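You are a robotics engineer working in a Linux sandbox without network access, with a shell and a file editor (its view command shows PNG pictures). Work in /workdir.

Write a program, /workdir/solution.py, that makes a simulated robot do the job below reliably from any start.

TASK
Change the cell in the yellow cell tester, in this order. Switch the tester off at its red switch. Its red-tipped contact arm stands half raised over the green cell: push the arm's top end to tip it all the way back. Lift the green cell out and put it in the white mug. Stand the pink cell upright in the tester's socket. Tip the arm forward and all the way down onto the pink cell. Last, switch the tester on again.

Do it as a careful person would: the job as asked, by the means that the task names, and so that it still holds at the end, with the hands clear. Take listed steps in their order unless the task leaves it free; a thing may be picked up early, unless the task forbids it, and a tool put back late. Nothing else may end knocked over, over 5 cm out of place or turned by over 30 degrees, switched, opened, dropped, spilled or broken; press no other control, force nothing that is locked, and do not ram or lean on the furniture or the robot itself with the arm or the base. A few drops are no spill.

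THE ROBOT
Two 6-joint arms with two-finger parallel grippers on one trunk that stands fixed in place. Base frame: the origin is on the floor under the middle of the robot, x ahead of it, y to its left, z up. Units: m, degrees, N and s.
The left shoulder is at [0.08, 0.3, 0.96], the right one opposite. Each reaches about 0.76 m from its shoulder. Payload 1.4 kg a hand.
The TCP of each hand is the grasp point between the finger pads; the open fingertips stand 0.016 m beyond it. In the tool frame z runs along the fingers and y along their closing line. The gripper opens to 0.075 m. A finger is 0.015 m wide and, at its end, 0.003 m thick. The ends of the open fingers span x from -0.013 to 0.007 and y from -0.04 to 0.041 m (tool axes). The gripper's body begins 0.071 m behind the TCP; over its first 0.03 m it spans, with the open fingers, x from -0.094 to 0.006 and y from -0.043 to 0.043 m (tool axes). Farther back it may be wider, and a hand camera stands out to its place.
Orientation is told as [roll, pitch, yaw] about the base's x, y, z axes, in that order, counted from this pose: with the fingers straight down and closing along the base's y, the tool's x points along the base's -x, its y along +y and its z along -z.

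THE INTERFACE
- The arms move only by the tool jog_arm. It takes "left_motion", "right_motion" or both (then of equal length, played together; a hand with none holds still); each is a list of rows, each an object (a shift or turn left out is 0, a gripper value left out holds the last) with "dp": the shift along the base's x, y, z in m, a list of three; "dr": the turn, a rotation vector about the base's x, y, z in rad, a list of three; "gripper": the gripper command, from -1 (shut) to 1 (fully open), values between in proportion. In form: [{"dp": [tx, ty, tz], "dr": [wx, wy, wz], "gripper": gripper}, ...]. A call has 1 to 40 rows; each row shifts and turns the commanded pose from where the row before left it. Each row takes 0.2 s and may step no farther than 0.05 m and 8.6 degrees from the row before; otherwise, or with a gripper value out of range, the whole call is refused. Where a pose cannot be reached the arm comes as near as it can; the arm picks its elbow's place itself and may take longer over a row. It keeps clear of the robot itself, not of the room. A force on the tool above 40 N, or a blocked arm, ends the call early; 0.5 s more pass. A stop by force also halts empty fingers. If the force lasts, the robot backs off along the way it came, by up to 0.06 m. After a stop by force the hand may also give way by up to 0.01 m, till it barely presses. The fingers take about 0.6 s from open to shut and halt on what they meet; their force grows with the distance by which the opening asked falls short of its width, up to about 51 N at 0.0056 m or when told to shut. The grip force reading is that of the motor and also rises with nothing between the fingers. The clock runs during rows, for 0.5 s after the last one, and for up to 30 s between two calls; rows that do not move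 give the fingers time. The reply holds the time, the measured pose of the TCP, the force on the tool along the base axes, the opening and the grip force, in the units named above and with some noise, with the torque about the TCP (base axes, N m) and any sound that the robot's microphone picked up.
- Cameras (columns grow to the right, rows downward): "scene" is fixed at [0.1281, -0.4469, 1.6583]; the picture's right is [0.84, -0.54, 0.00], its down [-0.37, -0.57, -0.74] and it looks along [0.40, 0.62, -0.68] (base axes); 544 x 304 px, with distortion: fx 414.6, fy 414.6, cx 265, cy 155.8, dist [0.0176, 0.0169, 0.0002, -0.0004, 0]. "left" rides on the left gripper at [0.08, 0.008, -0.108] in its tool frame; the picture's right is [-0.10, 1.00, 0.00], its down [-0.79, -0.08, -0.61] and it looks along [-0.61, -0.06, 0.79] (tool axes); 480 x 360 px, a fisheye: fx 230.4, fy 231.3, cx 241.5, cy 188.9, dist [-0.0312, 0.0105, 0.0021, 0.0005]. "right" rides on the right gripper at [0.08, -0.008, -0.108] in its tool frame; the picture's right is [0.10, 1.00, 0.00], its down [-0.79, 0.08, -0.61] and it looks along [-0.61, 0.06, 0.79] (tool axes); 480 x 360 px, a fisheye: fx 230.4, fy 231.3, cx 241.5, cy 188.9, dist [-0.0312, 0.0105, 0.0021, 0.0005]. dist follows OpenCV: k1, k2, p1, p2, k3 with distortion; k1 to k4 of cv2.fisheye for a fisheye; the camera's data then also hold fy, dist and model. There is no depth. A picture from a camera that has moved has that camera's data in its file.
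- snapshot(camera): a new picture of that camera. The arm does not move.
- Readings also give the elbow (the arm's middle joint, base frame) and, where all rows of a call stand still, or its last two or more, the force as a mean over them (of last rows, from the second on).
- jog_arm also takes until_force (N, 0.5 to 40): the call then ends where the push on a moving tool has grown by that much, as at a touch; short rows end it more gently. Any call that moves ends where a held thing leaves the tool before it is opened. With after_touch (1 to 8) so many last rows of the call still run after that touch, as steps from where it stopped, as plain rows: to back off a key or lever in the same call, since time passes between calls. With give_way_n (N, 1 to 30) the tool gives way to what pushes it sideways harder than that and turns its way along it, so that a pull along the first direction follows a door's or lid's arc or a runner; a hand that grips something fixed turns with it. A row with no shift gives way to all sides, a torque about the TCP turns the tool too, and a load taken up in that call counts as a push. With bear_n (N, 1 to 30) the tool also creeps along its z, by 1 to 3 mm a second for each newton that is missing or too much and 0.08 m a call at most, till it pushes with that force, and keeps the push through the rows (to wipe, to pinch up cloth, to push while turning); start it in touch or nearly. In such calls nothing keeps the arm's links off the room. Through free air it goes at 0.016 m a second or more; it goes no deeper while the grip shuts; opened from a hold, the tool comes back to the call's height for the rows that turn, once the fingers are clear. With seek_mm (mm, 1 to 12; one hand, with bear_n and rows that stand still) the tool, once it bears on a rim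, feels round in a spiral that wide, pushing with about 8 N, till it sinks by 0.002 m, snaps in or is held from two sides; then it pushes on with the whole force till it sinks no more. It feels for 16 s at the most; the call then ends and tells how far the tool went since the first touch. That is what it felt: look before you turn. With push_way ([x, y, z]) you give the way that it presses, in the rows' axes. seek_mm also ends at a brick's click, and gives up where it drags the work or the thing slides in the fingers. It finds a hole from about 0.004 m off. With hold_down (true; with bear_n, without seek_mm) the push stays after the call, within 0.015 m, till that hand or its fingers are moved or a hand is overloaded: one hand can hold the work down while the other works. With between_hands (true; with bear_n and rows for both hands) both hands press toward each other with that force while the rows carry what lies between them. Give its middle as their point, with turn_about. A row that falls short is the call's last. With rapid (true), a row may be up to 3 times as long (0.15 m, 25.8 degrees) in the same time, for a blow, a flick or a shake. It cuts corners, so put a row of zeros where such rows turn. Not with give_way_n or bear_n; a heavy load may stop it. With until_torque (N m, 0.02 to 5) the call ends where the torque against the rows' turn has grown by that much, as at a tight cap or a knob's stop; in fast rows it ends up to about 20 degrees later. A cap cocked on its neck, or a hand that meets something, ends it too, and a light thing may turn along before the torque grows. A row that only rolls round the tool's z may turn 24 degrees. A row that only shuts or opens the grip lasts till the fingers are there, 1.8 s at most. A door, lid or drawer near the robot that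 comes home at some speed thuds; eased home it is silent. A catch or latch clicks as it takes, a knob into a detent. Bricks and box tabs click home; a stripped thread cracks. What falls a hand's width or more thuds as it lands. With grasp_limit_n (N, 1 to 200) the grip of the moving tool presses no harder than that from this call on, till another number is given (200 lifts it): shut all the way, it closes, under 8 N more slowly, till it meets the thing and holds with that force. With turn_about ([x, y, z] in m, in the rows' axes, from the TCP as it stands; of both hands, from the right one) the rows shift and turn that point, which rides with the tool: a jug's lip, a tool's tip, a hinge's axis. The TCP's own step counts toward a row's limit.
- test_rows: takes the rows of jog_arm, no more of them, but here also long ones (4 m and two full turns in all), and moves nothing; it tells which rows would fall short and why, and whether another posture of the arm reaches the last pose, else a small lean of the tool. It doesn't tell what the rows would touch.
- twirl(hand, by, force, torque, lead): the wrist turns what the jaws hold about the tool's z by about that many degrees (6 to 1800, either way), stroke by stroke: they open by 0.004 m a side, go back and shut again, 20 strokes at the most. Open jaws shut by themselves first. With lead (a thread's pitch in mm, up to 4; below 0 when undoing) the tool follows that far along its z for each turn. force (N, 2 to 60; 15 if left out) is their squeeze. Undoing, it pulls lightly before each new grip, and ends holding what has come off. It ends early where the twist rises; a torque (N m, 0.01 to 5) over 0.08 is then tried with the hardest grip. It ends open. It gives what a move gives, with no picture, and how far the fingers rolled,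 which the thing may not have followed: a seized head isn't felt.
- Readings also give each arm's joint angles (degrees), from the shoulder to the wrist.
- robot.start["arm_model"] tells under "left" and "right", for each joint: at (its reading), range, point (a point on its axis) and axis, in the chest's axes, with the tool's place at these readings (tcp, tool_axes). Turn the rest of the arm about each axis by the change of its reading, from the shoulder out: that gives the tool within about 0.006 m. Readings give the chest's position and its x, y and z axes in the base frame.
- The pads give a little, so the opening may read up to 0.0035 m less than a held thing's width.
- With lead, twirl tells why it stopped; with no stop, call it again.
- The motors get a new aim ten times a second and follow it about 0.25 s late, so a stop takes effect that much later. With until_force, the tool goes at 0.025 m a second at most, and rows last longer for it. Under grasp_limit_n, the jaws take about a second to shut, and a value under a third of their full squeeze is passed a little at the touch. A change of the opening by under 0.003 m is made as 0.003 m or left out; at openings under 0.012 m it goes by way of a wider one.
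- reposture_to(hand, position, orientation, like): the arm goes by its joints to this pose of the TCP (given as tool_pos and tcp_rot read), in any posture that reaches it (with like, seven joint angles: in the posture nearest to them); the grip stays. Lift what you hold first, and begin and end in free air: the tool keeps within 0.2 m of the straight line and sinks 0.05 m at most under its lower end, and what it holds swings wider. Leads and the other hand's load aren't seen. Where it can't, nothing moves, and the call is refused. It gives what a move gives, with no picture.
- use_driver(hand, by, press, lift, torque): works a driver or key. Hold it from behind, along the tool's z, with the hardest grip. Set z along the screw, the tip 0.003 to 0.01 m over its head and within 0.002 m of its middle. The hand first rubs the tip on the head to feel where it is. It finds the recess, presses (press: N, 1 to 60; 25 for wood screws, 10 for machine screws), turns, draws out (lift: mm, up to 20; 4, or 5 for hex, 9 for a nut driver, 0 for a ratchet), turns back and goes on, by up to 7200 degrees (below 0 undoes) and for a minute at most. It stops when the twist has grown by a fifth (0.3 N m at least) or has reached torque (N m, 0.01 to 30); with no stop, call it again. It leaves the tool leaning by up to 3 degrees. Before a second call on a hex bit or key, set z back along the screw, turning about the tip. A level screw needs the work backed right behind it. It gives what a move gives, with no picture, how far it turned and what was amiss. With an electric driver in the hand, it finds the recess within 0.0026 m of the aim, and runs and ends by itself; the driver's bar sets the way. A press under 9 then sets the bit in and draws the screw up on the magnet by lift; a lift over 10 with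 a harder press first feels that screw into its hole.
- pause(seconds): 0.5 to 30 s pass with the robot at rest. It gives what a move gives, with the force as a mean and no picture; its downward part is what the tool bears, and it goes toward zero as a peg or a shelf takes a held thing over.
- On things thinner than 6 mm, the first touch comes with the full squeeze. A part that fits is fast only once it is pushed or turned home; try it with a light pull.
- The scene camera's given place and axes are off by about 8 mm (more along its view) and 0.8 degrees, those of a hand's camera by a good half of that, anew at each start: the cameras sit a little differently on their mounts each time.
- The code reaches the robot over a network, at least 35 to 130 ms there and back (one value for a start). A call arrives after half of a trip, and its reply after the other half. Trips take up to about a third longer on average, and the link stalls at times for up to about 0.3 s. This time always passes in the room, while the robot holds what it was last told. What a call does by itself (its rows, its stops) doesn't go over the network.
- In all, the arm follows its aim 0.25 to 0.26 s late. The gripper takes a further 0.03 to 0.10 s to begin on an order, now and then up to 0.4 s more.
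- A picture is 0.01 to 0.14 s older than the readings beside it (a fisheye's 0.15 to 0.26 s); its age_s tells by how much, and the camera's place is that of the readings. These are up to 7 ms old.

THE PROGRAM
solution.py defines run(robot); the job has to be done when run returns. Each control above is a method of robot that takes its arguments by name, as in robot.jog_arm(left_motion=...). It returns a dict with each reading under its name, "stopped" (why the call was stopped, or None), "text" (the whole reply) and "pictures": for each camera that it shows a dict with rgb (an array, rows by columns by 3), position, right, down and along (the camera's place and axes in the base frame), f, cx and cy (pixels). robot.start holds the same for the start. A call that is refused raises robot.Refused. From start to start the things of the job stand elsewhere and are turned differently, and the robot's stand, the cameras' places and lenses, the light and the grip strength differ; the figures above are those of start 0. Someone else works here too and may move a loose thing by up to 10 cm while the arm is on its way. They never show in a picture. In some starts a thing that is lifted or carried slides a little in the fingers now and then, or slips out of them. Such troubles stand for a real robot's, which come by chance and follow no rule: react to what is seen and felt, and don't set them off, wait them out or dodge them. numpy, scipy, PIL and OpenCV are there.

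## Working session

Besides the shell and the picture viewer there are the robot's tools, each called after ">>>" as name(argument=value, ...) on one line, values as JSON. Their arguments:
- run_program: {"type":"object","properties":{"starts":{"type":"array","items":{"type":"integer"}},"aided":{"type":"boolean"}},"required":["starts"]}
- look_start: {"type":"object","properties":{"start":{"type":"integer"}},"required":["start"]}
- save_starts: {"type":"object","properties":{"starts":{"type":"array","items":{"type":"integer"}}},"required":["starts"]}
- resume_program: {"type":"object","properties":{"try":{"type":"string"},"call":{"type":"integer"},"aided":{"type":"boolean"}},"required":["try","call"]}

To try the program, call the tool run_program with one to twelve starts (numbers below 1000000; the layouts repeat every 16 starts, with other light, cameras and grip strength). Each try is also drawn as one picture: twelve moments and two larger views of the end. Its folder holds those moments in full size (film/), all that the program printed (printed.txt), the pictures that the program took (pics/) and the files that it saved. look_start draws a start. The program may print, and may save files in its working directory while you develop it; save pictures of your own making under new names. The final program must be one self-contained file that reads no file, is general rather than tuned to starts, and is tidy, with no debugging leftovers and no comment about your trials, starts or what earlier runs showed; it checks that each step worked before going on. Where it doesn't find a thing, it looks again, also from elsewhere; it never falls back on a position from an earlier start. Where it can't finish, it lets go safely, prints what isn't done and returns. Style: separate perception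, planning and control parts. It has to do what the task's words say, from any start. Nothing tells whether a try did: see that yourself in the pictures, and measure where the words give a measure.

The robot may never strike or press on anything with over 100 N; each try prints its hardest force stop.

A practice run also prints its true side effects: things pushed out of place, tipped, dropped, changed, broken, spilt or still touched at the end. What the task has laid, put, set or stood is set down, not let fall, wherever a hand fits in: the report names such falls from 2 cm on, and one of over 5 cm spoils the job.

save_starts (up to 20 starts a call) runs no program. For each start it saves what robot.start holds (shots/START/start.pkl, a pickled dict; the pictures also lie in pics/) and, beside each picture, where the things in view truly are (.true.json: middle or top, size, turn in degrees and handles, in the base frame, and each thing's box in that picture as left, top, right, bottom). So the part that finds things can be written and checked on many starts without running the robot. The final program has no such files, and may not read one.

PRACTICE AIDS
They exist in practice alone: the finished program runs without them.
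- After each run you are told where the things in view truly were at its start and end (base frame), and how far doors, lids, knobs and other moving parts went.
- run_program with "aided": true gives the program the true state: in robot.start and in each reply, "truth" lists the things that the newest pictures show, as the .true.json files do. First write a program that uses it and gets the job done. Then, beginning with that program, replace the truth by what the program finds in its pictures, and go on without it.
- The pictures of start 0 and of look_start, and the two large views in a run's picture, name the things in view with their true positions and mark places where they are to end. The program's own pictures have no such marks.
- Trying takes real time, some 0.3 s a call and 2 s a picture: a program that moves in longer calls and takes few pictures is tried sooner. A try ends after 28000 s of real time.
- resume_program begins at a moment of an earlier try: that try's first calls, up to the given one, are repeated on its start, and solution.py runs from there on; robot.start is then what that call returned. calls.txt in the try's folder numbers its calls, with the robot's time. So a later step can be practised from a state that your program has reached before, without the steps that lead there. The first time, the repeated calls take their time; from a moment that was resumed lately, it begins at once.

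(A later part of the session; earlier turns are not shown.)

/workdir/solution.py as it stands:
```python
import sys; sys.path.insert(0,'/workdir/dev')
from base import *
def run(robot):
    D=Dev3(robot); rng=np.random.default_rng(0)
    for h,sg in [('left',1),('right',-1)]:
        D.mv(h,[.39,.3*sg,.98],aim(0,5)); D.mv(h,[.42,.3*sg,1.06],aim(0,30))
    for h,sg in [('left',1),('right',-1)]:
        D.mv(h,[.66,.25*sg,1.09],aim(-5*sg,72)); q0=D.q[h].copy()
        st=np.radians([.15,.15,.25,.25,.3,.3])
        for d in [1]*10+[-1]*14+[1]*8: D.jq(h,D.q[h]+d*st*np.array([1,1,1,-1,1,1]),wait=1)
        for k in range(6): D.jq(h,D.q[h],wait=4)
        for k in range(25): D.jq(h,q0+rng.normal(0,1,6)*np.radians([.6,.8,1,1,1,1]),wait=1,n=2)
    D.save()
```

```bash
cd /workdir; cat src/b_perception.py; cat dev/build.py; cat dev/kin.py
```

```text
# ---------------------------------------------------------------------------------- perception

GAMMA = 1.8  # outlines are located in roughly linear light, where blur does not shift them
ANY_EDGE = np.zeros(3)
EDGE_TINT = {  # RGB weights under which a thing is brighter than what surrounds it
    "yellow": np.array([0.5, 0.5, -1]), "black": -np.ones(3) / 3, "white": X,
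    "red": X - Y, "pink": X - Y, "green": Y - X, "blue": Z - Y}
HUES = {  # hue, its tolerance, least saturation
    "yellow": (44, 14, 0.58), "red": (4, 14, 0.55), "pink": (337, 18, 0.3),
    "green": (150, 24, 0.45), "blue": (228, 16, 0.62), "cyan": (180, 25, 0.15)}

Part = namedtuple("Part", "points tint convex", defaults=(None, True))
Part.__doc__ = "A solid in a picture. Without a tint it only hides what lies behind it."
Fit = namedtuple("Fit", "values agreeing share")


class View:
    """A picture of a hand's fisheye camera, and the place that it is believed to be taken from."""

    def __init__(self, picture):
        rgb = picture["rgb"].astype(np.float32)
        self.light = 255 * (rgb / 255) ** GAMMA
        self.focal = np.array([picture["f"], picture["fy"]])
        self.centre = np.array([picture["cx"], picture["cy"]])
        self.lens = np.r_[picture["dist"][::-1], 1]
        u, _, vt = np.linalg.svd(np.c_[picture["right"], picture["down"], picture["along"]])
        self.pose = frame(picture["position"], u @ vt)
        height, width = rgb.shape[:2]
        rows, columns = np.mgrid[:height, :width]
        self.hidden = np.ones((height, width), np.uint8)
        off_axis = np.hypot(columns - self.centre[0], rows - self.centre[1]) / self.focal[0]
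        self.hidden[3:-3, 3:-3] = off_axis[3:-3, 3:-3] > 1.0
        gripper_grey = rgb[-50:-10, width // 2 - 50:width // 2 + 50].mean((0, 1)) + 2
        balanced = rgb * (gripper_grey.mean() / gripper_grey) / 255
        self.hsv = cv2.cvtColor(cv2.GaussianBlur(balanced, (0, 0), 0.7), cv2.COLOR_RGB2HSV)

    def local(self, points):
        return (points - self.pose[:3, 3]) @ self.pose[:3, :3]

    def project(self, points):
        p = self.local(points)
        radius = np.hypot(p[..., 0], p[..., 1]) + 1e-12
        angle = np.arctan2(radius, p[..., 2])
        scale = angle * np.polyval(self.lens, angle ** 2) / radius
        return p[..., :2] * scale[..., None] * self.focal + self.centre

    def ray(self, pixels):
        flat = (np.asarray(pixels, float) - self.centre) / self.focal
        angle = bent = np.linalg.norm(flat, axis=-1, keepdims=True)
        for _ in range(5):
            angle = bent / np.polyval(self.lens, angle ** 2)
        return np.concatenate([unit(flat) * np.sin(angle), np.cos(angle)], -1) @ self.pose[:3, :3].T

    def likeness(self, colour):
        """How much each pixel looks like a colour, from 0 to 1."""
        hue, saturation, value = np.moveaxis(self.hsv, -1, 0)
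        if colour == "white":
            return np.clip((0.32 - saturation) / 0.08, 0, 1) * np.clip((value - 0.25) / 0.08, 0, 1)
        middle, tolerance, least = HUES[colour]
        off = np.abs((hue - middle + 180) % 360 - 180)
        return (np.clip((tolerance - off) / 6 + 0.5, 0, 1) * np.clip((value - 0.08) / 0.06, 0, 1)
                * np.clip((saturation - least) / 0.12 + 0.5, 0, 1))

    def outline(self, part):
        """The corners of a part's outline (as indices), and the pixels along each of its sides."""
        p = self.local(part.points)
        axis = unit(p.mean(0))
        across = unit(np.cross(axis, [0.01, 1, 0.02]))
        flat = np.c_[p @ across, p @ np.cross(axis, across)] / np.maximum(p @ axis, 1e-3)[:, None]
        flat = flat.astype(np.float32)
        if part.convex:
            corners = cv2.convexHull(flat, returnPoints=False).ravel()
        else:
            corners = np.arange(len(p))[::1 if cv2.contourArea(flat, True) > 0 else -1]
        start, end = part.points[corners], part.points[np.roll(corners, -1)]
        along = np.linspace(0, 1, 9)[:, None]
        return corners, self.project(start[:, None] + along * (end - start)[:, None])

    def cover(self, part, mask, margin=2):
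        """Paint a part into a mask."""
        if (self.local(part.points)[:, 2] > 0).any():
            polygon = np.round(self.outline(part)[1].reshape(-1, 2)).astype(np.int32)
            cv2.fillPoly(mask, [polygon], 1)
            if margin:
                cv2.polylines(mask, [polygon], True, 1, 2 * margin)
        return mask


def look_up(image, pixels):
    index = np.clip(np.round(pixels).astype(int), 0, np.array(image.shape[1::-1]) - 1)
    return image[index[..., 1], index[..., 0]]


class Edges:
    """Points on the visible outlines of parts (listed front to back), each matched with an edge."""

    def __init__(self, view, parts, reach, spacing=3.5):
        self.view = view
        hidden, samples, first = view.hidden.copy(), [np.zeros((0, 6))], 0
        for part in parts:
            if part.tint is not None:
                samples.append(self._sample(part, hidden, spacing) + [first, first, 0, 0, 0, 0])
            view.cover(part, hidden)
            first += len(part.points)
        samples = np.vstack(samples)
        self.start, self.end = samples[:, :2].T.astype(int)
        self.along, tints = samples[:, 2:3], samples[:, 3:]
        pixels = self._pixels(parts)
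        tangent = unit(self._pixels(parts, 0.01) - pixels)
        self.normal = np.c_[tangent[:, 1], -tangent[:, 0]]
        offset, self.weight = self._search(pixels, tangent, tints, reach)
        self.found = pixels + offset[:, None] * self.normal

    def _sample(self, part, hidden, spacing):
        corners, sides = self.view.outline(part)
        steps = np.diff(sides, axis=1)
        length = np.r_[0, np.cumsum(np.linalg.norm(steps, axis=2))]
        place = np.interp(np.arange(spacing / 2, length[-1], spacing), length,
                          np.arange(len(length)) / steps.shape[1])
        side = np.minimum(place.astype(int), len(corners) - 1)
        start, end, along = corners[side], np.roll(corners, -1)[side], (place - side)[:, None]
        pixels = self.view.project(part.points[start] * (1 - along) + part.points[end] * along)
        keep = look_up(hidden, pixels) == 0
        sharp = (unit(steps[:, 0]) * np.roll(unit(steps[:, -1]), 1, 0)).sum(1) < 0.8
        if part.convex and sharp.any():
            keep &= np.linalg.norm(pixels[:, None] - sides[sharp, 0], axis=2).min(1) > 2
        return np.c_[start, end, along, np.tile(part.tint, (len(side), 1))][keep]

    def _pixels(self, parts, ahead=0.0):
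        points, along = np.vstack([part.points for part in parts]), self.along + ahead
        return self.view.project(points[self.start] * (1 - along) + points[self.end] * along)

    def _search(self, pixels, tangent, tints, reach):
        if not len(pixels):
            return np.zeros(0), np.zeros(0)
        offsets = np.arange(-reach - 1.5, reach + 1.6, 0.5)
        line = pixels[:, None] + offsets[:, None] * self.normal[:, None]
        profile = np.mean([cv2.remap(self.view.light, (line + s * tangent[:, None]).astype("f4"),
                                     None, cv2.INTER_LINEAR) for s in (-1.3, 0, 1.3)], axis=0)
        drop = (profile[:, :-4] + profile[:, 1:-3] - profile[:, 3:-1] - profile[:, 4:]) / 3
        drop = np.where(tints.any(1)[:, None], np.einsum("nsc,nc->ns", drop, tints),
                        np.linalg.norm(drop, axis=2) / np.sqrt(3))
        before, here, after, offsets = drop[:, :-2], drop[:, 1:-1], drop[:, 2:], offsets[3:-3]
        merit = (here >= before) * (here > after) * here * np.exp(-0.8 * (offsets / reach) ** 2)
        best = np.arange(len(pixels)), merit.argmax(1)
        bend = np.minimum(before[best] - 2 * here[best] + after[best], -1e-6)
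        grain = 0.25 * np.sqrt(profile.mean((1, 2)) + 4)
        weight = np.clip(here[best] / grain - 1, 0, 2) / 2 * (merit[best] > 0)
        offset = offsets[best[1]] + 0.25 * (before[best] - after[best]) / bend
        return np.where(weight > 0, offset, 0), weight

    def misfit(self, parts):
        return ((self._pixels(parts) - self.found) * self.normal).sum(1)


def fit_outlines(views, shape, spread, reaches=(6, 4, 3, 2, 2), start=None):
    """The values (about 0, within spread) for which shape(values) best matches the views' edges."""
    stiffness = np.asarray(spread, float) ** -2
    values = np.zeros(len(spread)) if start is None else np.array(start, float)
    for reach in reaches:
        edges = [Edges(view, shape(values), reach) for view in views]
        weight = np.concatenate([e.weight for e in edges])
        misfit, *probed = [np.concatenate([e.misfit(parts) for e in edges]) for parts in
                           map(shape, np.vstack([values, values + 1e-5 * np.eye(len(values))]))]
        slope = (np.array(probed) - misfit) / 1e-5
        step = np.zeros(len(values))
        for scale in (reach / 2, reach / 3, reach / 4, reach / 4):
            pull = slope * weight / (1 + ((misfit + step @ slope) / scale) ** 2) ** 2
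            step = -np.linalg.solve(pull @ slope.T + np.diag(stiffness),
                                    pull @ misfit + stiffness * values)
        values = values + step
    agreeing = int(((weight > 0) & (np.abs(misfit + step @ slope) < 1)).sum())
    return Fit(values, agreeing, agreeing / max(len(weight), 1))


def moved(parts, pose):
    return [part._replace(points=carry(pose, part.points)) for part in parts]


def hand_parts(tool, opening):
    """The solids of a hand, for hiding what lies behind them."""
    fingers = [Part(f, None, False) for f in both_fingers(FINGER_OUTLINE, opening)]
    return moved(fingers + [Part(PALM)], tool)


def tester_parts(bench):
    yellow, black = EDGE_TINT["yellow"], EDGE_TINT["black"]
    seated = [Part(drum(CELL_RADIUS + MM, (SOCKET_TOP, SOCKET_FLOOR + CELL_LENGTH)))
              for foot in bench.cells.values() if is_seated(foot)]
    return [Part(LEVER.at(bench.lever)), Part(LABEL, -yellow), Part(DISPLAY, -yellow),
            Part(WEDGE, yellow), *seated, Part(COLLAR, black), Part(POST, black), Part(CASE, yellow)]


def is_seated(foot):
    return np.abs(foot[:3, 3] - SOCKET_FLOOR * Z).max() < 0.004 and foot[2, 2] > 0.98


def fit_mount(views, told):
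    """The camera's true place on its hand, from the outlines of the open fingers."""
    fingers = [Part(f, ANY_EDGE, False) for f in both_fingers(FINGER_OUTLINE, WIDE_OPEN)]
    for view in views:
        view.pose = told
        view.cover(Part(PALM), view.hidden, margin=24)

    def shape(twist):
        return moved(fingers, told @ inverse(nudged(told, twist)))

    starts = box((-0.005, 0, 0.005), (-0.005, 0, 0.005), [0])
    fits = [fit_outlines(views, shape, [0.003] * 3 + [0.004] * 3, start=np.r_[s, 0, 0, 0])
            for s in starts]
    best = max(fits, key=lambda fit: fit.agreeing)
    return nudged(told, best.values), best.share > 0.6


def fit_hand(view, tool, bench, spread=(0.004, 0.02), reaches=(7, 5, 3, 2, 2)):
    """The true pose of a hand that is believed to be at tool, from its view of the tester."""
    parts = tester_parts(bench)
    fit = fit_outlines([view], lambda twist: moved(parts, tool @ inverse(nudged(tool, twist))),
                       np.repeat(spread, 3), reaches)
    return fit._replace(values=nudged(tool, fit.values))


def search_tester(view, tool, bench):
    """As fit_hand, but wherever the tester stands in the view. None if it is not there."""
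    yellow = ((view.likeness("yellow") > 0.5) & (view.hidden == 0)).astype(np.uint8)
    yellow = cv2.morphologyEx(yellow, cv2.MORPH_CLOSE, np.ones((5, 5), np.uint8))
    contours = cv2.findContours(yellow, cv2.RETR_EXTERNAL, cv2.CHAIN_APPROX_SIMPLE)[0]
    believed, mount, best = view.pose, inverse(tool) @ view.pose, Fit(None, 0, 0)
    middle = np.vstack([WEDGE, CASE]).mean(0)
    for contour in sorted(contours, key=cv2.contourArea, reverse=True)[:3]:
        blob = cv2.fillConvexPoly(np.zeros_like(yellow), cv2.convexHull(contour), 1) > view.hidden
        if blob.sum() < 400:
            break
        for heading in (0, -8, 8, -18, 18, -30, 30):
            view.pose = frame(rotation=turn(Z * np.radians(heading))) @ believed
            sight = view.ray(np.argwhere(blob).mean(0)[::-1])
            view.pose[:3, 3] = middle - 0.3 * sight
            for _ in range(4):
                model = view.cover(Part(np.vstack([WEDGE, CASE])), np.zeros_like(yellow), 0)
                seen = np.argwhere(model > view.hidden)
                if len(seen):
                    line = middle - view.pose[:3, 3]
                    swing = turn_onto(view.ray(seen.mean(0)[::-1]), sight)
                    view.pose[:3, 3] = middle - swing @ line * np.sqrt(len(seen) / blob.sum())
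            fit = fit_hand(view, view.pose @ inverse(mount), bench, (0.03, 0.08),
                           (10, 8, 6, 5, 4, 3, 2, 2))
            best = max(best, fit, key=lambda f: f.agreeing * f.share)
            if best.share > 0.8:
                break
        if best.share > 0.8:
            break
    view.pose = believed
    return best if best.agreeing >= 60 and best.share >= 0.55 else None


def colour_share(view, likeness, points):
    """The mean likeness at the visible ones of each row of points, and the share that is visible."""
    pixels = view.project(points)
    visible = look_up(view.hidden, pixels) == 0
    return ((look_up(likeness, pixels) * visible).sum(-1) / np.maximum(visible.sum(-1), 1),
            visible.mean(-1))


def search_upright(view, colour, radius, height, spots):
    """Of the spots, the one where an upright cylinder stands out most by its colour, and how much."""
    likeness = view.likeness(colour)
    side = unit(np.cross(spots - view.pose[:3, 3], Z))[:, None]
    ahead = np.cross(Z, side)
    gap = 0.004 + 0.1 * radius

    def score(pattern):
        points = spots[:, None] + pattern[:, :1] * side + pattern[:, 1:2] * ahead + pattern[:, 2:] * Z
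        return colour_share(view, likeness, points)

    levels = np.linspace(0.05, 0.9, 6) * height
    inside, visible = score(np.vstack([box(np.array([-0.6, 0, 0.6]) * radius, [0], levels),
                                       [(0, -radius, 0.08 * height)]]))
    outside, _ = score(np.vstack([box((-radius - gap, radius + gap), [0], levels),
                                  box((-radius / 2, 0, radius / 2), [radius], [height + gap]),
                                  box((-radius / 2, 0, radius / 2), [-radius], [-gap])]))
    merit = (inside - outside) * np.minimum(visible / 0.7, 1)
    return spots[merit.argmax()], merit.max()


def fit_upright(view, colour, solid, spot, hiding=()):
    """Where exactly a solid stands that is about at spot. None if its outline is not there."""
    fit = fit_outlines([view], lambda shift: [*hiding, Part(solid + spot + shift, EDGE_TINT[colour])],
                       (0.008, 0.008, 0.003))
    return spot + fit.values if fit.share > 0.55 and fit.agreeing > 12 else None


def find_upright(view, colour, near=None):
    """Where the mug (white) or a cell stands on the bench, or None."""
    solid, pitch = (MUG, 0.008) if colour == "white" else (CELL_WRAP, 0.004)
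    if near is None:
        spots = box(np.arange(-0.25, 0.15, pitch), np.arange(-0.4, 0.5, pitch), [0])
    else:
        spots = near + box(*[np.arange(-0.024, 0.025, pitch / 2)] * 2, [0])
    spot, merit = search_upright(view, colour, solid[:, 0].max(), solid[:, 2].max(), spots)
    return fit_upright(view, colour, solid, spot) if merit > 0.5 else None


def fit_cell(views, colour, foot, hiding=(), spread=(0.004, 0.08)):
    """The pose of a cell that is about at the pose foot, or None."""
    middle = foot @ frame(Z * CELL_LENGTH / 2)

    def placed(values):
        return nudged(middle, np.r_[values, 0]) @ frame(-Z * CELL_LENGTH / 2)

    fit = fit_outlines(views, lambda v: [*hiding, Part(carry(placed(v), CELL_WRAP), EDGE_TINT[colour])],
                       np.repeat(spread, (3, 2)), (10, 8, 6, 4, 3, 2, 2))
    return placed(fit.values) if fit.share > 0.6 and fit.agreeing > 20 else None


def socket_holds(view, colour):
    """How surely a cell of that colour stands in the socket, from 0 to 1; None if it is hidden."""
    points = box((-0.003, 0.003), (-0.003, 0.003), np.linspace(0.085, 0.105, 5))
    share, visible = colour_share(view, view.likeness(colour), points)
    return share if visible > 0.4 else None


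def find_angle(views, part, angles):
    """The angle at which a red hinged part stands, or None."""
    radii = np.linspace(0.3, 0.95, 9) * part.shape[:, 0].min()
    points = np.array([carry(part.pose(a), box(radii, (-0.003, 0.003), [0])) for a in angles])
    shares, visible = np.array([colour_share(v, v.likeness("red"), points) for v in views]).swapaxes(0, 1)
    merit = (shares * visible).sum(0) / np.maximum(visible.sum(0), 0.6)
    if merit.max() < 0.55:
        return None
    rough = np.median(angles[merit > merit.max() - 0.03])
    fit = fit_outlines(views, lambda v: [Part(part.at(rough + v[0]), EDGE_TINT["red"])], [6.0],
                       (4, 3, 2, 2))
    return rough + fit.values[0] if fit.agreeing > 8 else None


def display_is_lit(view):
    """Whether the tester's display shows figures; None if it is hidden."""
    points = carry(PANEL, MM * box(np.linspace(26, 40, 12), np.linspace(-50, 4, 40), [0.5]))
    bright = (view.likeness("cyan") * (view.hsv[..., 2] > 0.4)).astype(np.float32)
    share, visible = colour_share(view, bright, points)
    return share > 0.08 if visible > 0.6 else None

import sys,glob
src=''.join(open(f).read() for f in sorted(glob.glob('/workdir/src/*.py')))
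open('/workdir/main.py','w').write(src)
if len(sys.argv)>1 and sys.argv[1]=='final': open('/workdir/solution.py','w').write(src)
else: open('/workdir/solution.py','w').write(src+open('/workdir/dev/wrap.py').read())
import numpy as np
from scipy.spatial.transform import Rotation as Rot
R0=np.diag([-1.,1.,-1.])
def rv(v): return Rot.from_rotvec(v).as_matrix()
def logr(R): return Rot.from_matrix(R).as_rotvec()
def rpy(r): return Rot.from_euler('xyz',r,degrees=True).as_matrix()@R0
def aim(az,pitch,roll=0):
    return rv([0,0,np.radians(az)])@rv([0,-np.radians(pitch),0])@R0@rv([0,0,np.radians(roll)])
class Kin:
    def __init__(s,start,side):
        m=start['arm_model'][side]; c=np.array(start['chest position']); A=np.array(start['chest axes']).T
        idx=[i for i,a in enumerate(m['axis']) if np.linalg.norm(a)>.5]; s.idx=idx
        s.at=np.radians(np.array(m['at'])[idx]); s.lim=np.radians(np.array(m['range'])[idx])
        s.pt=np.array(m['point'])[idx]@A.T+c; ax=np.array(m['axis'])[idx]@A.T; s.ax=ax/np.linalg.norm(ax,axis=1)[:,None]
        s.tcp=A@np.array(m['tcp'])+c; U,_,V=np.linalg.svd(A@np.array(m['tool_axes']).T); s.R=U@V
    def fk(s,q,full=False):
        R=np.eye(3);t=np.zeros(3);P=[];X=[]
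        for i in range(6):
            P.append(R@s.pt[i]+t);X.append(R@s.ax[i])
            Ri=rv(s.ax[i]*(q[i]-s.at[i])); t=t+R@(s.pt[i]-Ri@s.pt[i]); R=R@Ri
        if full: return R@s.tcp+t,R@s.R,np.array(P),np.array(X)
        return R@s.tcp+t,R@s.R
    def ik(s,p,R,q=None):
        q=s.at.copy() if q is None else q.copy()
        for it in range(100):
            pp,RR,P,X=s.fk(q,True); e=np.r_[p-pp,0.2*logr(R@RR.T)]
            if np.linalg.norm(e)<1e-5: break
            J=np.vstack([np.cross(X,pp-P).T,0.2*X.T])
            d=J.T@np.linalg.solve(J@J.T+1e-4*np.eye(6),e); d*=min(1,.3/np.abs(d).max())
            q=np.clip(q+d,s.lim[:,0],s.lim[:,1])
        return q,np.linalg.norm(e)
```

```bash
cd /workdir; cat dev/base.py dev/t9.py dev/mont.py; python3 - <<'E'
import pickle,json
s=pickle.load(open('shots/0/start.pkl','rb'))
print([k for k in s])
print(s['arm_model']['right'])
print(json.dumps(json.load(open([__import__('glob').glob('shots/0/*scene*.true.json')][0][0])))[:3500])
E
nproc
```

```text
import sys; sys.path.insert(0,'/workdir/dev')
from kin import *
import pickle, os, time
np.set_printoptions(precision=4,suppress=True,linewidth=170)
class Dev:
    def __init__(s,robot):
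        s.r=robot; s.last=robot.start; s.log=[]
        s.cmd={h:s.pose(h) for h in ['left','right']}
    def pose(s,h): return np.array(s.last[h+'_tool_pos']),rpy(s.last[h+'_tcp_rot'])
    def rows(s,h,p,R,step=.03,ang=6,n=None):
        p0,R0_=s.cmd[h]; dp=np.array(p)-p0; dr=logr(R@R0_.T)
        n=n or int(max(1,np.ceil(np.linalg.norm(dp)/step),np.ceil(np.degrees(np.linalg.norm(dr))/ang)))
        s.cmd[h]=(np.array(p,float),R)
        return [{'dp':list(map(float,dp/n)),'dr':list(map(float,dr/n))} for _ in range(n)]
    def go(s,h,p,R=None,grip=None,step=.03,wait=0,**kw):
        R=s.cmd[h][1] if R is None else R
        rows=s.rows(h,p,R,step)+[{'dp':[0,0,0]} for _ in range(wait)]
        if grip is not None:
            for r in rows: r['gripper']=grip
        s.last=s.r.jog_arm(**{h+'_motion':rows},**kw); s.rep(h); return s.last
    def rep(s,h):
        p,R=s.pose(h)
        print(h,'t',s.last['time'],'cmd',s.cmd[h][0],'err mm',np.round((p-s.cmd[h][0])*1e3,1),'deg',np.round(np.degrees(logr(R@s.cmd[h][1].T)),1),'F',s.last[h+'_wrist_force'],'q',s.last[h+'_joint angles'],'open',s.last[h+'_opening'],s.last['stopped'],list(s.last.get('pictures',{})))
    def snap(s,cam,tag=''):
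        r=s.r.snapshot(camera=cam); s.log.append((tag,cam,r,s.last)); return r
    def save(s,name='log.pkl'): pickle.dump((s.r.start,s.log),open(name,'wb'))
class Dev2(Dev):
    def __init__(s,robot):
        super().__init__(robot); s.K={h:Kin(robot.start,h) for h in ['left','right']}; s.q={h:s.K[h].at.copy() for h in s.K}
    def mv(s,h,p,R=None,grip=None,wait=2,dry=False):
        R=s.cmd[h][1] if R is None else R
        K=s.K[h]; q1,e=K.ik(np.array(p,float),R,s.q[h])
        if e>1e-3: print('unreachable',h,p,e); return False
        q0=s.q[h]; n=int(max(1,np.ceil(np.abs(q1-q0).max()/np.radians(4))))
        rows=[]
        for i in range(1,n+1): rows+=s.rows(h,*K.fk(q0+(q1-q0)*i/n))
        rows+=[{'dp':[0,0,0]} for _ in range(wait)]
        if grip is not None:
            for r in rows: r['gripper']=grip
        s.q[h]=q1
        if dry: return True
        while rows:
            s.last=s.r.jog_arm(**{h+'_motion':rows[:40]}); rows=rows[40:]
        s.rep(h); return True
class Dev3(Dev2):
    def rep(s,h): pass
    def qnow(s,h):
        K=s.K[h]; return K.ik(*s.pose(h),np.radians(np.array(s.last[h+'_joint angles'])[K.idx]))[0]
    def jq(s,h,q,wait=2,n=1):
        K=s.K[h]; q0=s.q[h]; rows=[]
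        for i in range(1,n+1): rows+=s.rows(h,*K.fk(q0+(q-q0)*i/n))
        s.q[h]=q.copy(); s.last=s.r.jog_arm(**{h+'_motion':rows+[{'dp':[0,0,0]} for _ in range(wait)]})
        s.log.append((h,q.copy(),s.qnow(h),s.last))
import pickle,time,glob
exec(open('/workdir/src/a_model.py').read()+open('/workdir/src/b_perception.py').read())
np.set_printoptions(precision=1,suppress=True,linewidth=170)
def reading(last,h): return frame(last[h+'_tool_pos'],Rotation.from_euler('xyz',last[h+'_tcp_rot'],degrees=True).as_matrix()@FINGERS_DOWN)
for run in ['003_start1','003_start0']:
    st,L=pickle.load(open(f'runs/{run}/log.pkl','rb'))
    for h,ids in(('right',[9,0,8,4]),('left',[14,10,11])):
        v0=View(st['pictures'][h]); told=inverse(reading(st,h))@v0.pose; t=time.time()
        M,ok=fit_mount([v0,View(L[ids[0]][2]['pictures'][h])],told); E=inverse(told)@M; print(h,ok,E[:3,3]*1e3,turn_vector(E[:3,:3])*1e3,round(time.time()-t,1))
        for i in ids:
            v=View(L[i][2]['pictures'][h]); tool=reading(L[i][3],h); v.pose=tool@M
            for p in hand_parts(tool,.075): v.cover(p,v.hidden)
            b=Bench(); b.cells['green']=frame(Z*SOCKET_FLOOR); t=time.time(); f=search_tester(v,tool,b)
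            if f is None: print(i,'none'); continue
            v.pose=f.values@M; o=[find_upright(v,c) for c in('white','pink','blue')]
            print(i,f.agreeing,round(f.share,2),(tool[:3,3]-f.values[:3,3])*1e3,*[None if a is None else a*1e3 for a in o],socket_holds(v,'green'),np.array([find_angle([v],CONTACT,np.arange(0,101,2.)),find_angle([v],LEVER,np.arange(19,72,2.))],float),display_is_lit(v),round(time.time()-t,1))
import sys,pickle,cv2,numpy as np
def mont(ims,cols,out,scale=1):
    H=max(i.shape[0] for i in ims);W=max(i.shape[1] for i in ims)
    ims=[np.pad(i,((0,H-i.shape[0]),(0,W-i.shape[1]),(0,0))) for i in ims]
    while len(ims)%cols: ims.append(ims[0]*0)
    m=np.vstack([np.hstack(ims[i:i+cols]) for i in range(0,len(ims),cols)])
    if scale!=1: m=cv2.resize(m,None,fx=scale,fy=scale,interpolation=cv2.INTER_CUBIC if scale>1 else cv2.INTER_AREA)
    cv2.imwrite(out,m)
if __name__=='__main__':
    st,log=pickle.load(open(sys.argv[1],'rb')); ims=[]
    sel=[int(a) for a in sys.argv[4:]] or range(len(log))
    for i in sel:
        tag,cam,r,last=log[i]
        im=r['pictures'][cam]['rgb'][:,:,::-1]
        if cam!='scene': im=im[::-1,::-1]
        im=im.copy(); cv2.putText(im,f'{i} {cam} {tag}',(5,15),0,.5,(0,255,255),1); ims.append(im)
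    mont(ims,int(sys.argv[2]),'/workdir/my/m.png',float(sys.argv[3]))
['stopped', 'text', 'time', 'left_tool_pos', 'left_tcp_rot', 'left_wrist_force', 'left_wrist_torque', 'left_opening', 'left_grip_force', 'left_joint angles', 'left_elbow', 'right_tool_pos', 'right_tcp_rot', 'right_wrist_force', 'right_wrist_torque', 'right_opening', 'right_grip_force', 'right_joint angles', 'right_elbow', 'chest position', 'chest axes', 'pictures', 'arm_model']
{'at': [-0.24, 26.72, 0.0, 93.29, 59.83, 89.63, -0.29], 'range': [[-148.0, 173.0], [-88.0, 118.0], [0.0, 0.0], [2.0, 175.0], [-88.0, 88.0], [2.0, 178.0], [-118.0, 118.0]], 'point': [[0.06, -0.3, -0.0409], [0.08, -0.3001, 0.0], [0.08, -0.3001, 0.0], [0.1987, -0.3006, 0.2358], [0.4409, -0.3016, 0.1652], [0.4806, -0.3018, 0.0913], [0.4412, -0.3014, 0.0559]], 'axis': [[0.0, 0.0, 1.0], [0.0042, 1.0, 0.0], [0.0, 0.0, 0.0], [0.0042, 1.0, 0.0], [0.0042, 1.0, 0.0], [-1.0, 0.0042, -0.0027], [0.0027, 0.0065, -1.0]], 'slides': [False, False, False, False, False, False, False], 'tcp': [0.3975, -0.3006, -0.0752], 'tool_axes': [[-1.0, -0.0008, -0.0027], [-0.0008, 1.0, 0.0065], [0.0027, 0.0065, -1.0]]}
2Traceback (most recent call last):
  File "<stdin>", line 5, in <module>
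IndexError: list index out of range
```

View /workdir/start0/pics/000_scene.png

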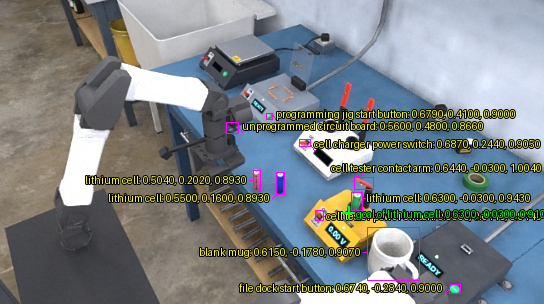

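```bash
cd /workdir; ls -la my runs/003_start0 runs/003_start0/pics | head -80
```

```text
my:
total 11848
drwxr-xr-x 2 agent agent    4096 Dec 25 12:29 .
drwxr-xr-x 9 agent agent    4096 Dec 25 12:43 ..
-rw-r--r-- 1 agent agent 2020718 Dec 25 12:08 hands.png
-rw-r--r-- 1 agent agent 2008899 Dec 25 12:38 m.png
-rw-r--r-- 1 agent agent 2170649 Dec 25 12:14 m2.png
-rw-r--r-- 1 agent agent    3225 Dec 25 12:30 mounts.pkl
-rw-r--r-- 1 agent agent    5735 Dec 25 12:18 poses.pkl
-rw-r--r-- 1 agent agent 1560657 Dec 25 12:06 s0big.png
-rw-r--r-- 1 agent agent 2126510 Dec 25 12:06 scenes0.png
-rw-r--r-- 1 agent agent 2208374 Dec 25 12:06 scenes1.png

runs/003_start0:
total 16984
drwxr-xr-x 4 agent agent     4096 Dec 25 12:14 .
drwxr-xr-x 7 agent agent     4096 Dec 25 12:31 ..
-rw-r--r-- 1 agent agent      968 Jan  1  1970 calls.txt
drwxr-xr-x 2 agent agent     4096 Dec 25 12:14 film
-rw-r--r-- 1 agent agent  1654085 Jan  1  1970 film.png
-rw-r--r-- 1 agent agent 15702961 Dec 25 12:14 log.pkl
drwxr-xr-x 2 agent agent     4096 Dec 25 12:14 pics
-rw-r--r-- 1 agent agent     4141 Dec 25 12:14 printed.txt
-rw-r--r-- 1 agent agent     1467 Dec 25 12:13 solution.py

runs/003_start0/pics:
total 8100
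drwxr-xr-x 2 agent agent   4096 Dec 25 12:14 .
drwxr-xr-x 4 agent agent   4096 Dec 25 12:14 ..
-rw-r--r-- 1 agent agent    272 Jan  1  1970 000_left.json
-rw-r--r-- 1 agent agent 264984 Jan  1  1970 000_left.png
-rw-r--r-- 1 agent agent    274 Jan  1  1970 000_right.json
-rw-r--r-- 1 agent agent 242551 Jan  1  1970 000_right.png
-rw-r--r-- 1 agent agent    277 Jan  1  1970 000_scene.json
-rw-r--r-- 1 agent agent 261895 Jan  1  1970 000_scene.png
-rw-r--r-- 1 agent agent    276 Jan  1  1970 008_right.json
-rw-r--r-- 1 agent agent 259500 Jan  1  1970 008_right.png
-rw-r--r-- 1 agent agent    274 Jan  1  1970 010_right.json
-rw-r--r-- 1 agent agent 262281 Jan  1  1970 010_right.png
-rw-r--r-- 1 agent agent    274 Jan  1  1970 012_right.json
-rw-r--r-- 1 agent agent 258233 Jan  1  1970 012_right.png
-rw-r--r-- 1 agent agent    273 Jan  1  1970 015_right.json
-rw-r--r-- 1 agent agent 258419 Jan  1  1970 015_right.png
-rw-r--r-- 1 agent agent    273 Jan  1  1970 017_right.json
-rw-r--r-- 1 agent agent 261138 Jan  1  1970 017_right.png
-rw-r--r-- 1 agent agent    276 Jan  1  1970 020_right.json
-rw-r--r-- 1 agent agent 254930 Jan  1  1970 020_right.png
-rw-r--r-- 1 agent agent    275 Jan  1  1970 022_right.json
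-rw-r--r-- 1 agent agent 259104 Jan  1  1970 022_right.png
-rw-r--r-- 1 agent agent    275 Jan  1  1970 025_right.json
-rw-r--r-- 1 agent agent 254824 Jan  1  1970 025_right.png
-rw-r--r-- 1 agent agent    275 Jan  1  1970 027_right.json
-rw-r--r-- 1 agent agent 257120 Jan  1  1970 027_right.png
-rw-r--r-- 1 agent agent    272 Jan  1  1970 030_right.json
-rw-r--r-- 1 agent agent 260586 Jan  1  1970 030_right.png
-rw-r--r-- 1 agent agent    274 Jan  1  1970 032_left.json
-rw-r--r-- 1 agent agent 280159 Jan  1  1970 032_left.png
-rw-r--r-- 1 agent agent    274 Jan  1  1970 035_left.json
-rw-r--r-- 1 agent agent 278594 Jan  1  1970 035_left.png
-rw-r--r-- 1 agent agent    273 Jan  1  1970 037_left.json
-rw-r--r-- 1 agent agent 282472 Jan  1  1970 037_left.png
-rw-r--r-- 1 agent agent    274 Jan  1  1970 040_left.json
-rw-r--r-- 1 agent agent 283781 Jan  1  1970 040_left.png
-rw-r--r-- 1 agent agent    273 Jan  1  1970 042_left.json
-rw-r--r-- 1 agent agent 284843 Jan  1  1970 042_left.png
-rw-r--r-- 1 agent agent    272 Jan  1  1970 045_left.json
-rw-r--r-- 1 agent agent 298807 Jan  1  1970 045_left.png
-rw-r--r-- 1 agent agent    276 Jan  1  1970 047_right.json
-rw-r--r-- 1 agent agent 257486 Jan  1  1970 047_right.png
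-rw-r--r-- 1 agent agent    273 Jan  1  1970 048_left.json
-rw-r--r-- 1 agent agent 294035 Jan  1  1970 048_left.png
-rw-r--r-- 1 agent agent    277 Jan  1  1970 049_scene.json
-rw-r--r-- 1 agent agent 260109 Jan  1  1970 049_scene.png
-rw-r--r-- 1 agent agent    274 Jan  1  1970 051_right.json
-rw-r--r-- 1 agent agent 261795 Jan  1  1970 051_right.png
-rw-r--r-- 1 agent agent    272 Jan  1  1970 052_left.json
-rw-r--r-- 1 agent agent 294637 Jan  1  1970 052_left.png
-rw-r--r-- 1 agent agent    274 Jan  1  1970 055_right.json
-rw-r--r-- 1 agent agent 266941 Jan  1  1970 055_right.png
-rw-r--r-- 1 agent agent    272 Jan  1  1970 056_left.json
```

```bash
cd /workdir; python3 dev/mont.py runs/003_start0/log.pkl 4 0.9; ls shots/0 shots/0/pics; cat shots/0/pics/*scene*.true.json 2>/dev/null | head -c 3000; cat shots/0/*scene*true* | head -c 3000
```

```text
shots/0:
pics
start.pkl

shots/0/pics:
000_left.json
000_left.png
000_left.true.json
000_right.json
000_right.png
000_right.true.json
000_scene.json
000_scene.png
000_scene.true.json
{"time_s": 0.0, "things": [{"name": "cell tester power switch", "centre": [0.556, 0.011, 0.914], "handles": [[0.554, 0.011, 0.918]], "moves": "turns", "axis": [0.0, 1.0, 0.0], "pivot": [0.562, 0.011, 0.899], "now": 44.0, "shut_open": [0.0, 44.0], "box": [315, 210, 323, 220]}, {"name": "cell tester contact arm", "centre": [0.644, -0.03, 1.004], "handles": [[0.625, -0.03, 1.023]], "moves": "turns", "axis": [0.0, 1.0, 0.0], "pivot": [0.666, -0.03, 0.982], "now": 44.9, "shut_open": [0.0, 100.0], "box": [354, 177, 373, 189]}, {"name": "lithium cell", "centre": [0.63, -0.03, 0.943], "size": [0.018, 0.018, 0.066], "yaw": 0.0, "tilt": 0, "foot_top_z": [0.91, 0.975], "box": [351, 192, 362, 210]}, {"name": "blank mug", "centre": [0.615, -0.178, 0.907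], "size": [0.08, 0.117, 0.095], "yaw": 0.0, "tilt": 0, "foot_top_z": [0.86, 0.955], "box": [367, 227, 419, 280]}, {"name": "lithium cell", "centre": [0.504, 0.202, 0.893], "size": [0.018, 0.018, 0.066], "yaw": -34.0, "tilt": 0, "foot_top_z": [0.86, 0.925], "box": [253, 170, 260, 191]}, {"name": "cell tester socket", "top": [0.63, -0.03, 0.91], "size": [0.022, 0.022], "yaw": -90.0}, {"name": "memory stick", "centre": [0.556, -0.249, 0.864], "size": [0.019, 0.054, 0.009], "yaw": -80.0, "tilt": 0, "foot_top_z": [0.86, 0.869]}, {"name": "memory stick", "centre": [0.537, -0.185, 0.864], "size": [0.019, 0.054, 0.009], "yaw": -74.0, "tilt": 0, "foot_top_z": [0.86, 0.869]}, {"name": "lithium cell", "centre": [0.55, 0.16, 0.893], "size": [0.018, 0.018, 0.066], "yaw": 0.0, "tilt": 0, "foot_top_z": [0.86, 0.925], "box": [276, 172, 284, 194]}, {"name": "brass nozzle", "centre": [0.54, -0.5, 0.869], "size": [0.015, 0.013, 0.018], "yaw": 0.0, "tilt": 0, "foot_top_z": [0.86, 0.878]}, {"name": "unprogrammed circuit board", "centre": [0.56, 0.48, 0.866], "size": [0.07, 0.05, 0.012], "yaw": -83.0, "tilt": 0, "foot_top_z": [0.86, 0.872], "box": [226, 122, 238, 133]}, {"name": "file dock start button", "centre": [0.674, -0.284, 0.9], "handles": [[0.671, -0.284, 0.903]], "moves": "slides", "axis": [0.71, 0.0, -0.71], "now": -0.0, "shut_open": [0.0, 0.004], "box": [449, 284, 460, 293]}, {"name": "cell charger power switch", "centre": [0.687, 0.244, 0.905], "handles": [[0.683, 0.244, 0.907]], "moves": "turns", "axis": [0.0, 1.0, 0.0], "pivot": [0.702, 0.244, 0.899], "now": -0.0, "shut_open": [0.0, 44.0], "box": [299, 139, 310, 146]}, {"name": "programming jig start button", "centre": [0.679, 0.41, 0.9], "handles": [[0.676, 0.41, 0.903]], "moves": "slides", "axis": [0.71, 0.0, -0.71], "now": -0.0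, "shut_open": [0.0, 0.004], "box": [266, 113, 272, 119]}, {"name": "pasted circuit board", "centre": [0.56, 0.58, 0.866], "size": [0.07, 0.05, 0.012], "yaw": -90.0, "tilt": 0, "foot_top_z": [0.86, 0.872]}, {"name": "ball bearing", "centre": [0.54, -0.6, 0.865], "size": [0.03, 0.029, 0.01], "yaw": 0.0, "tilt": 0, "foot_top_z": [0.86, 0.87]}]}cat: 'shots/0/*scene*true*': No such file or directory
```

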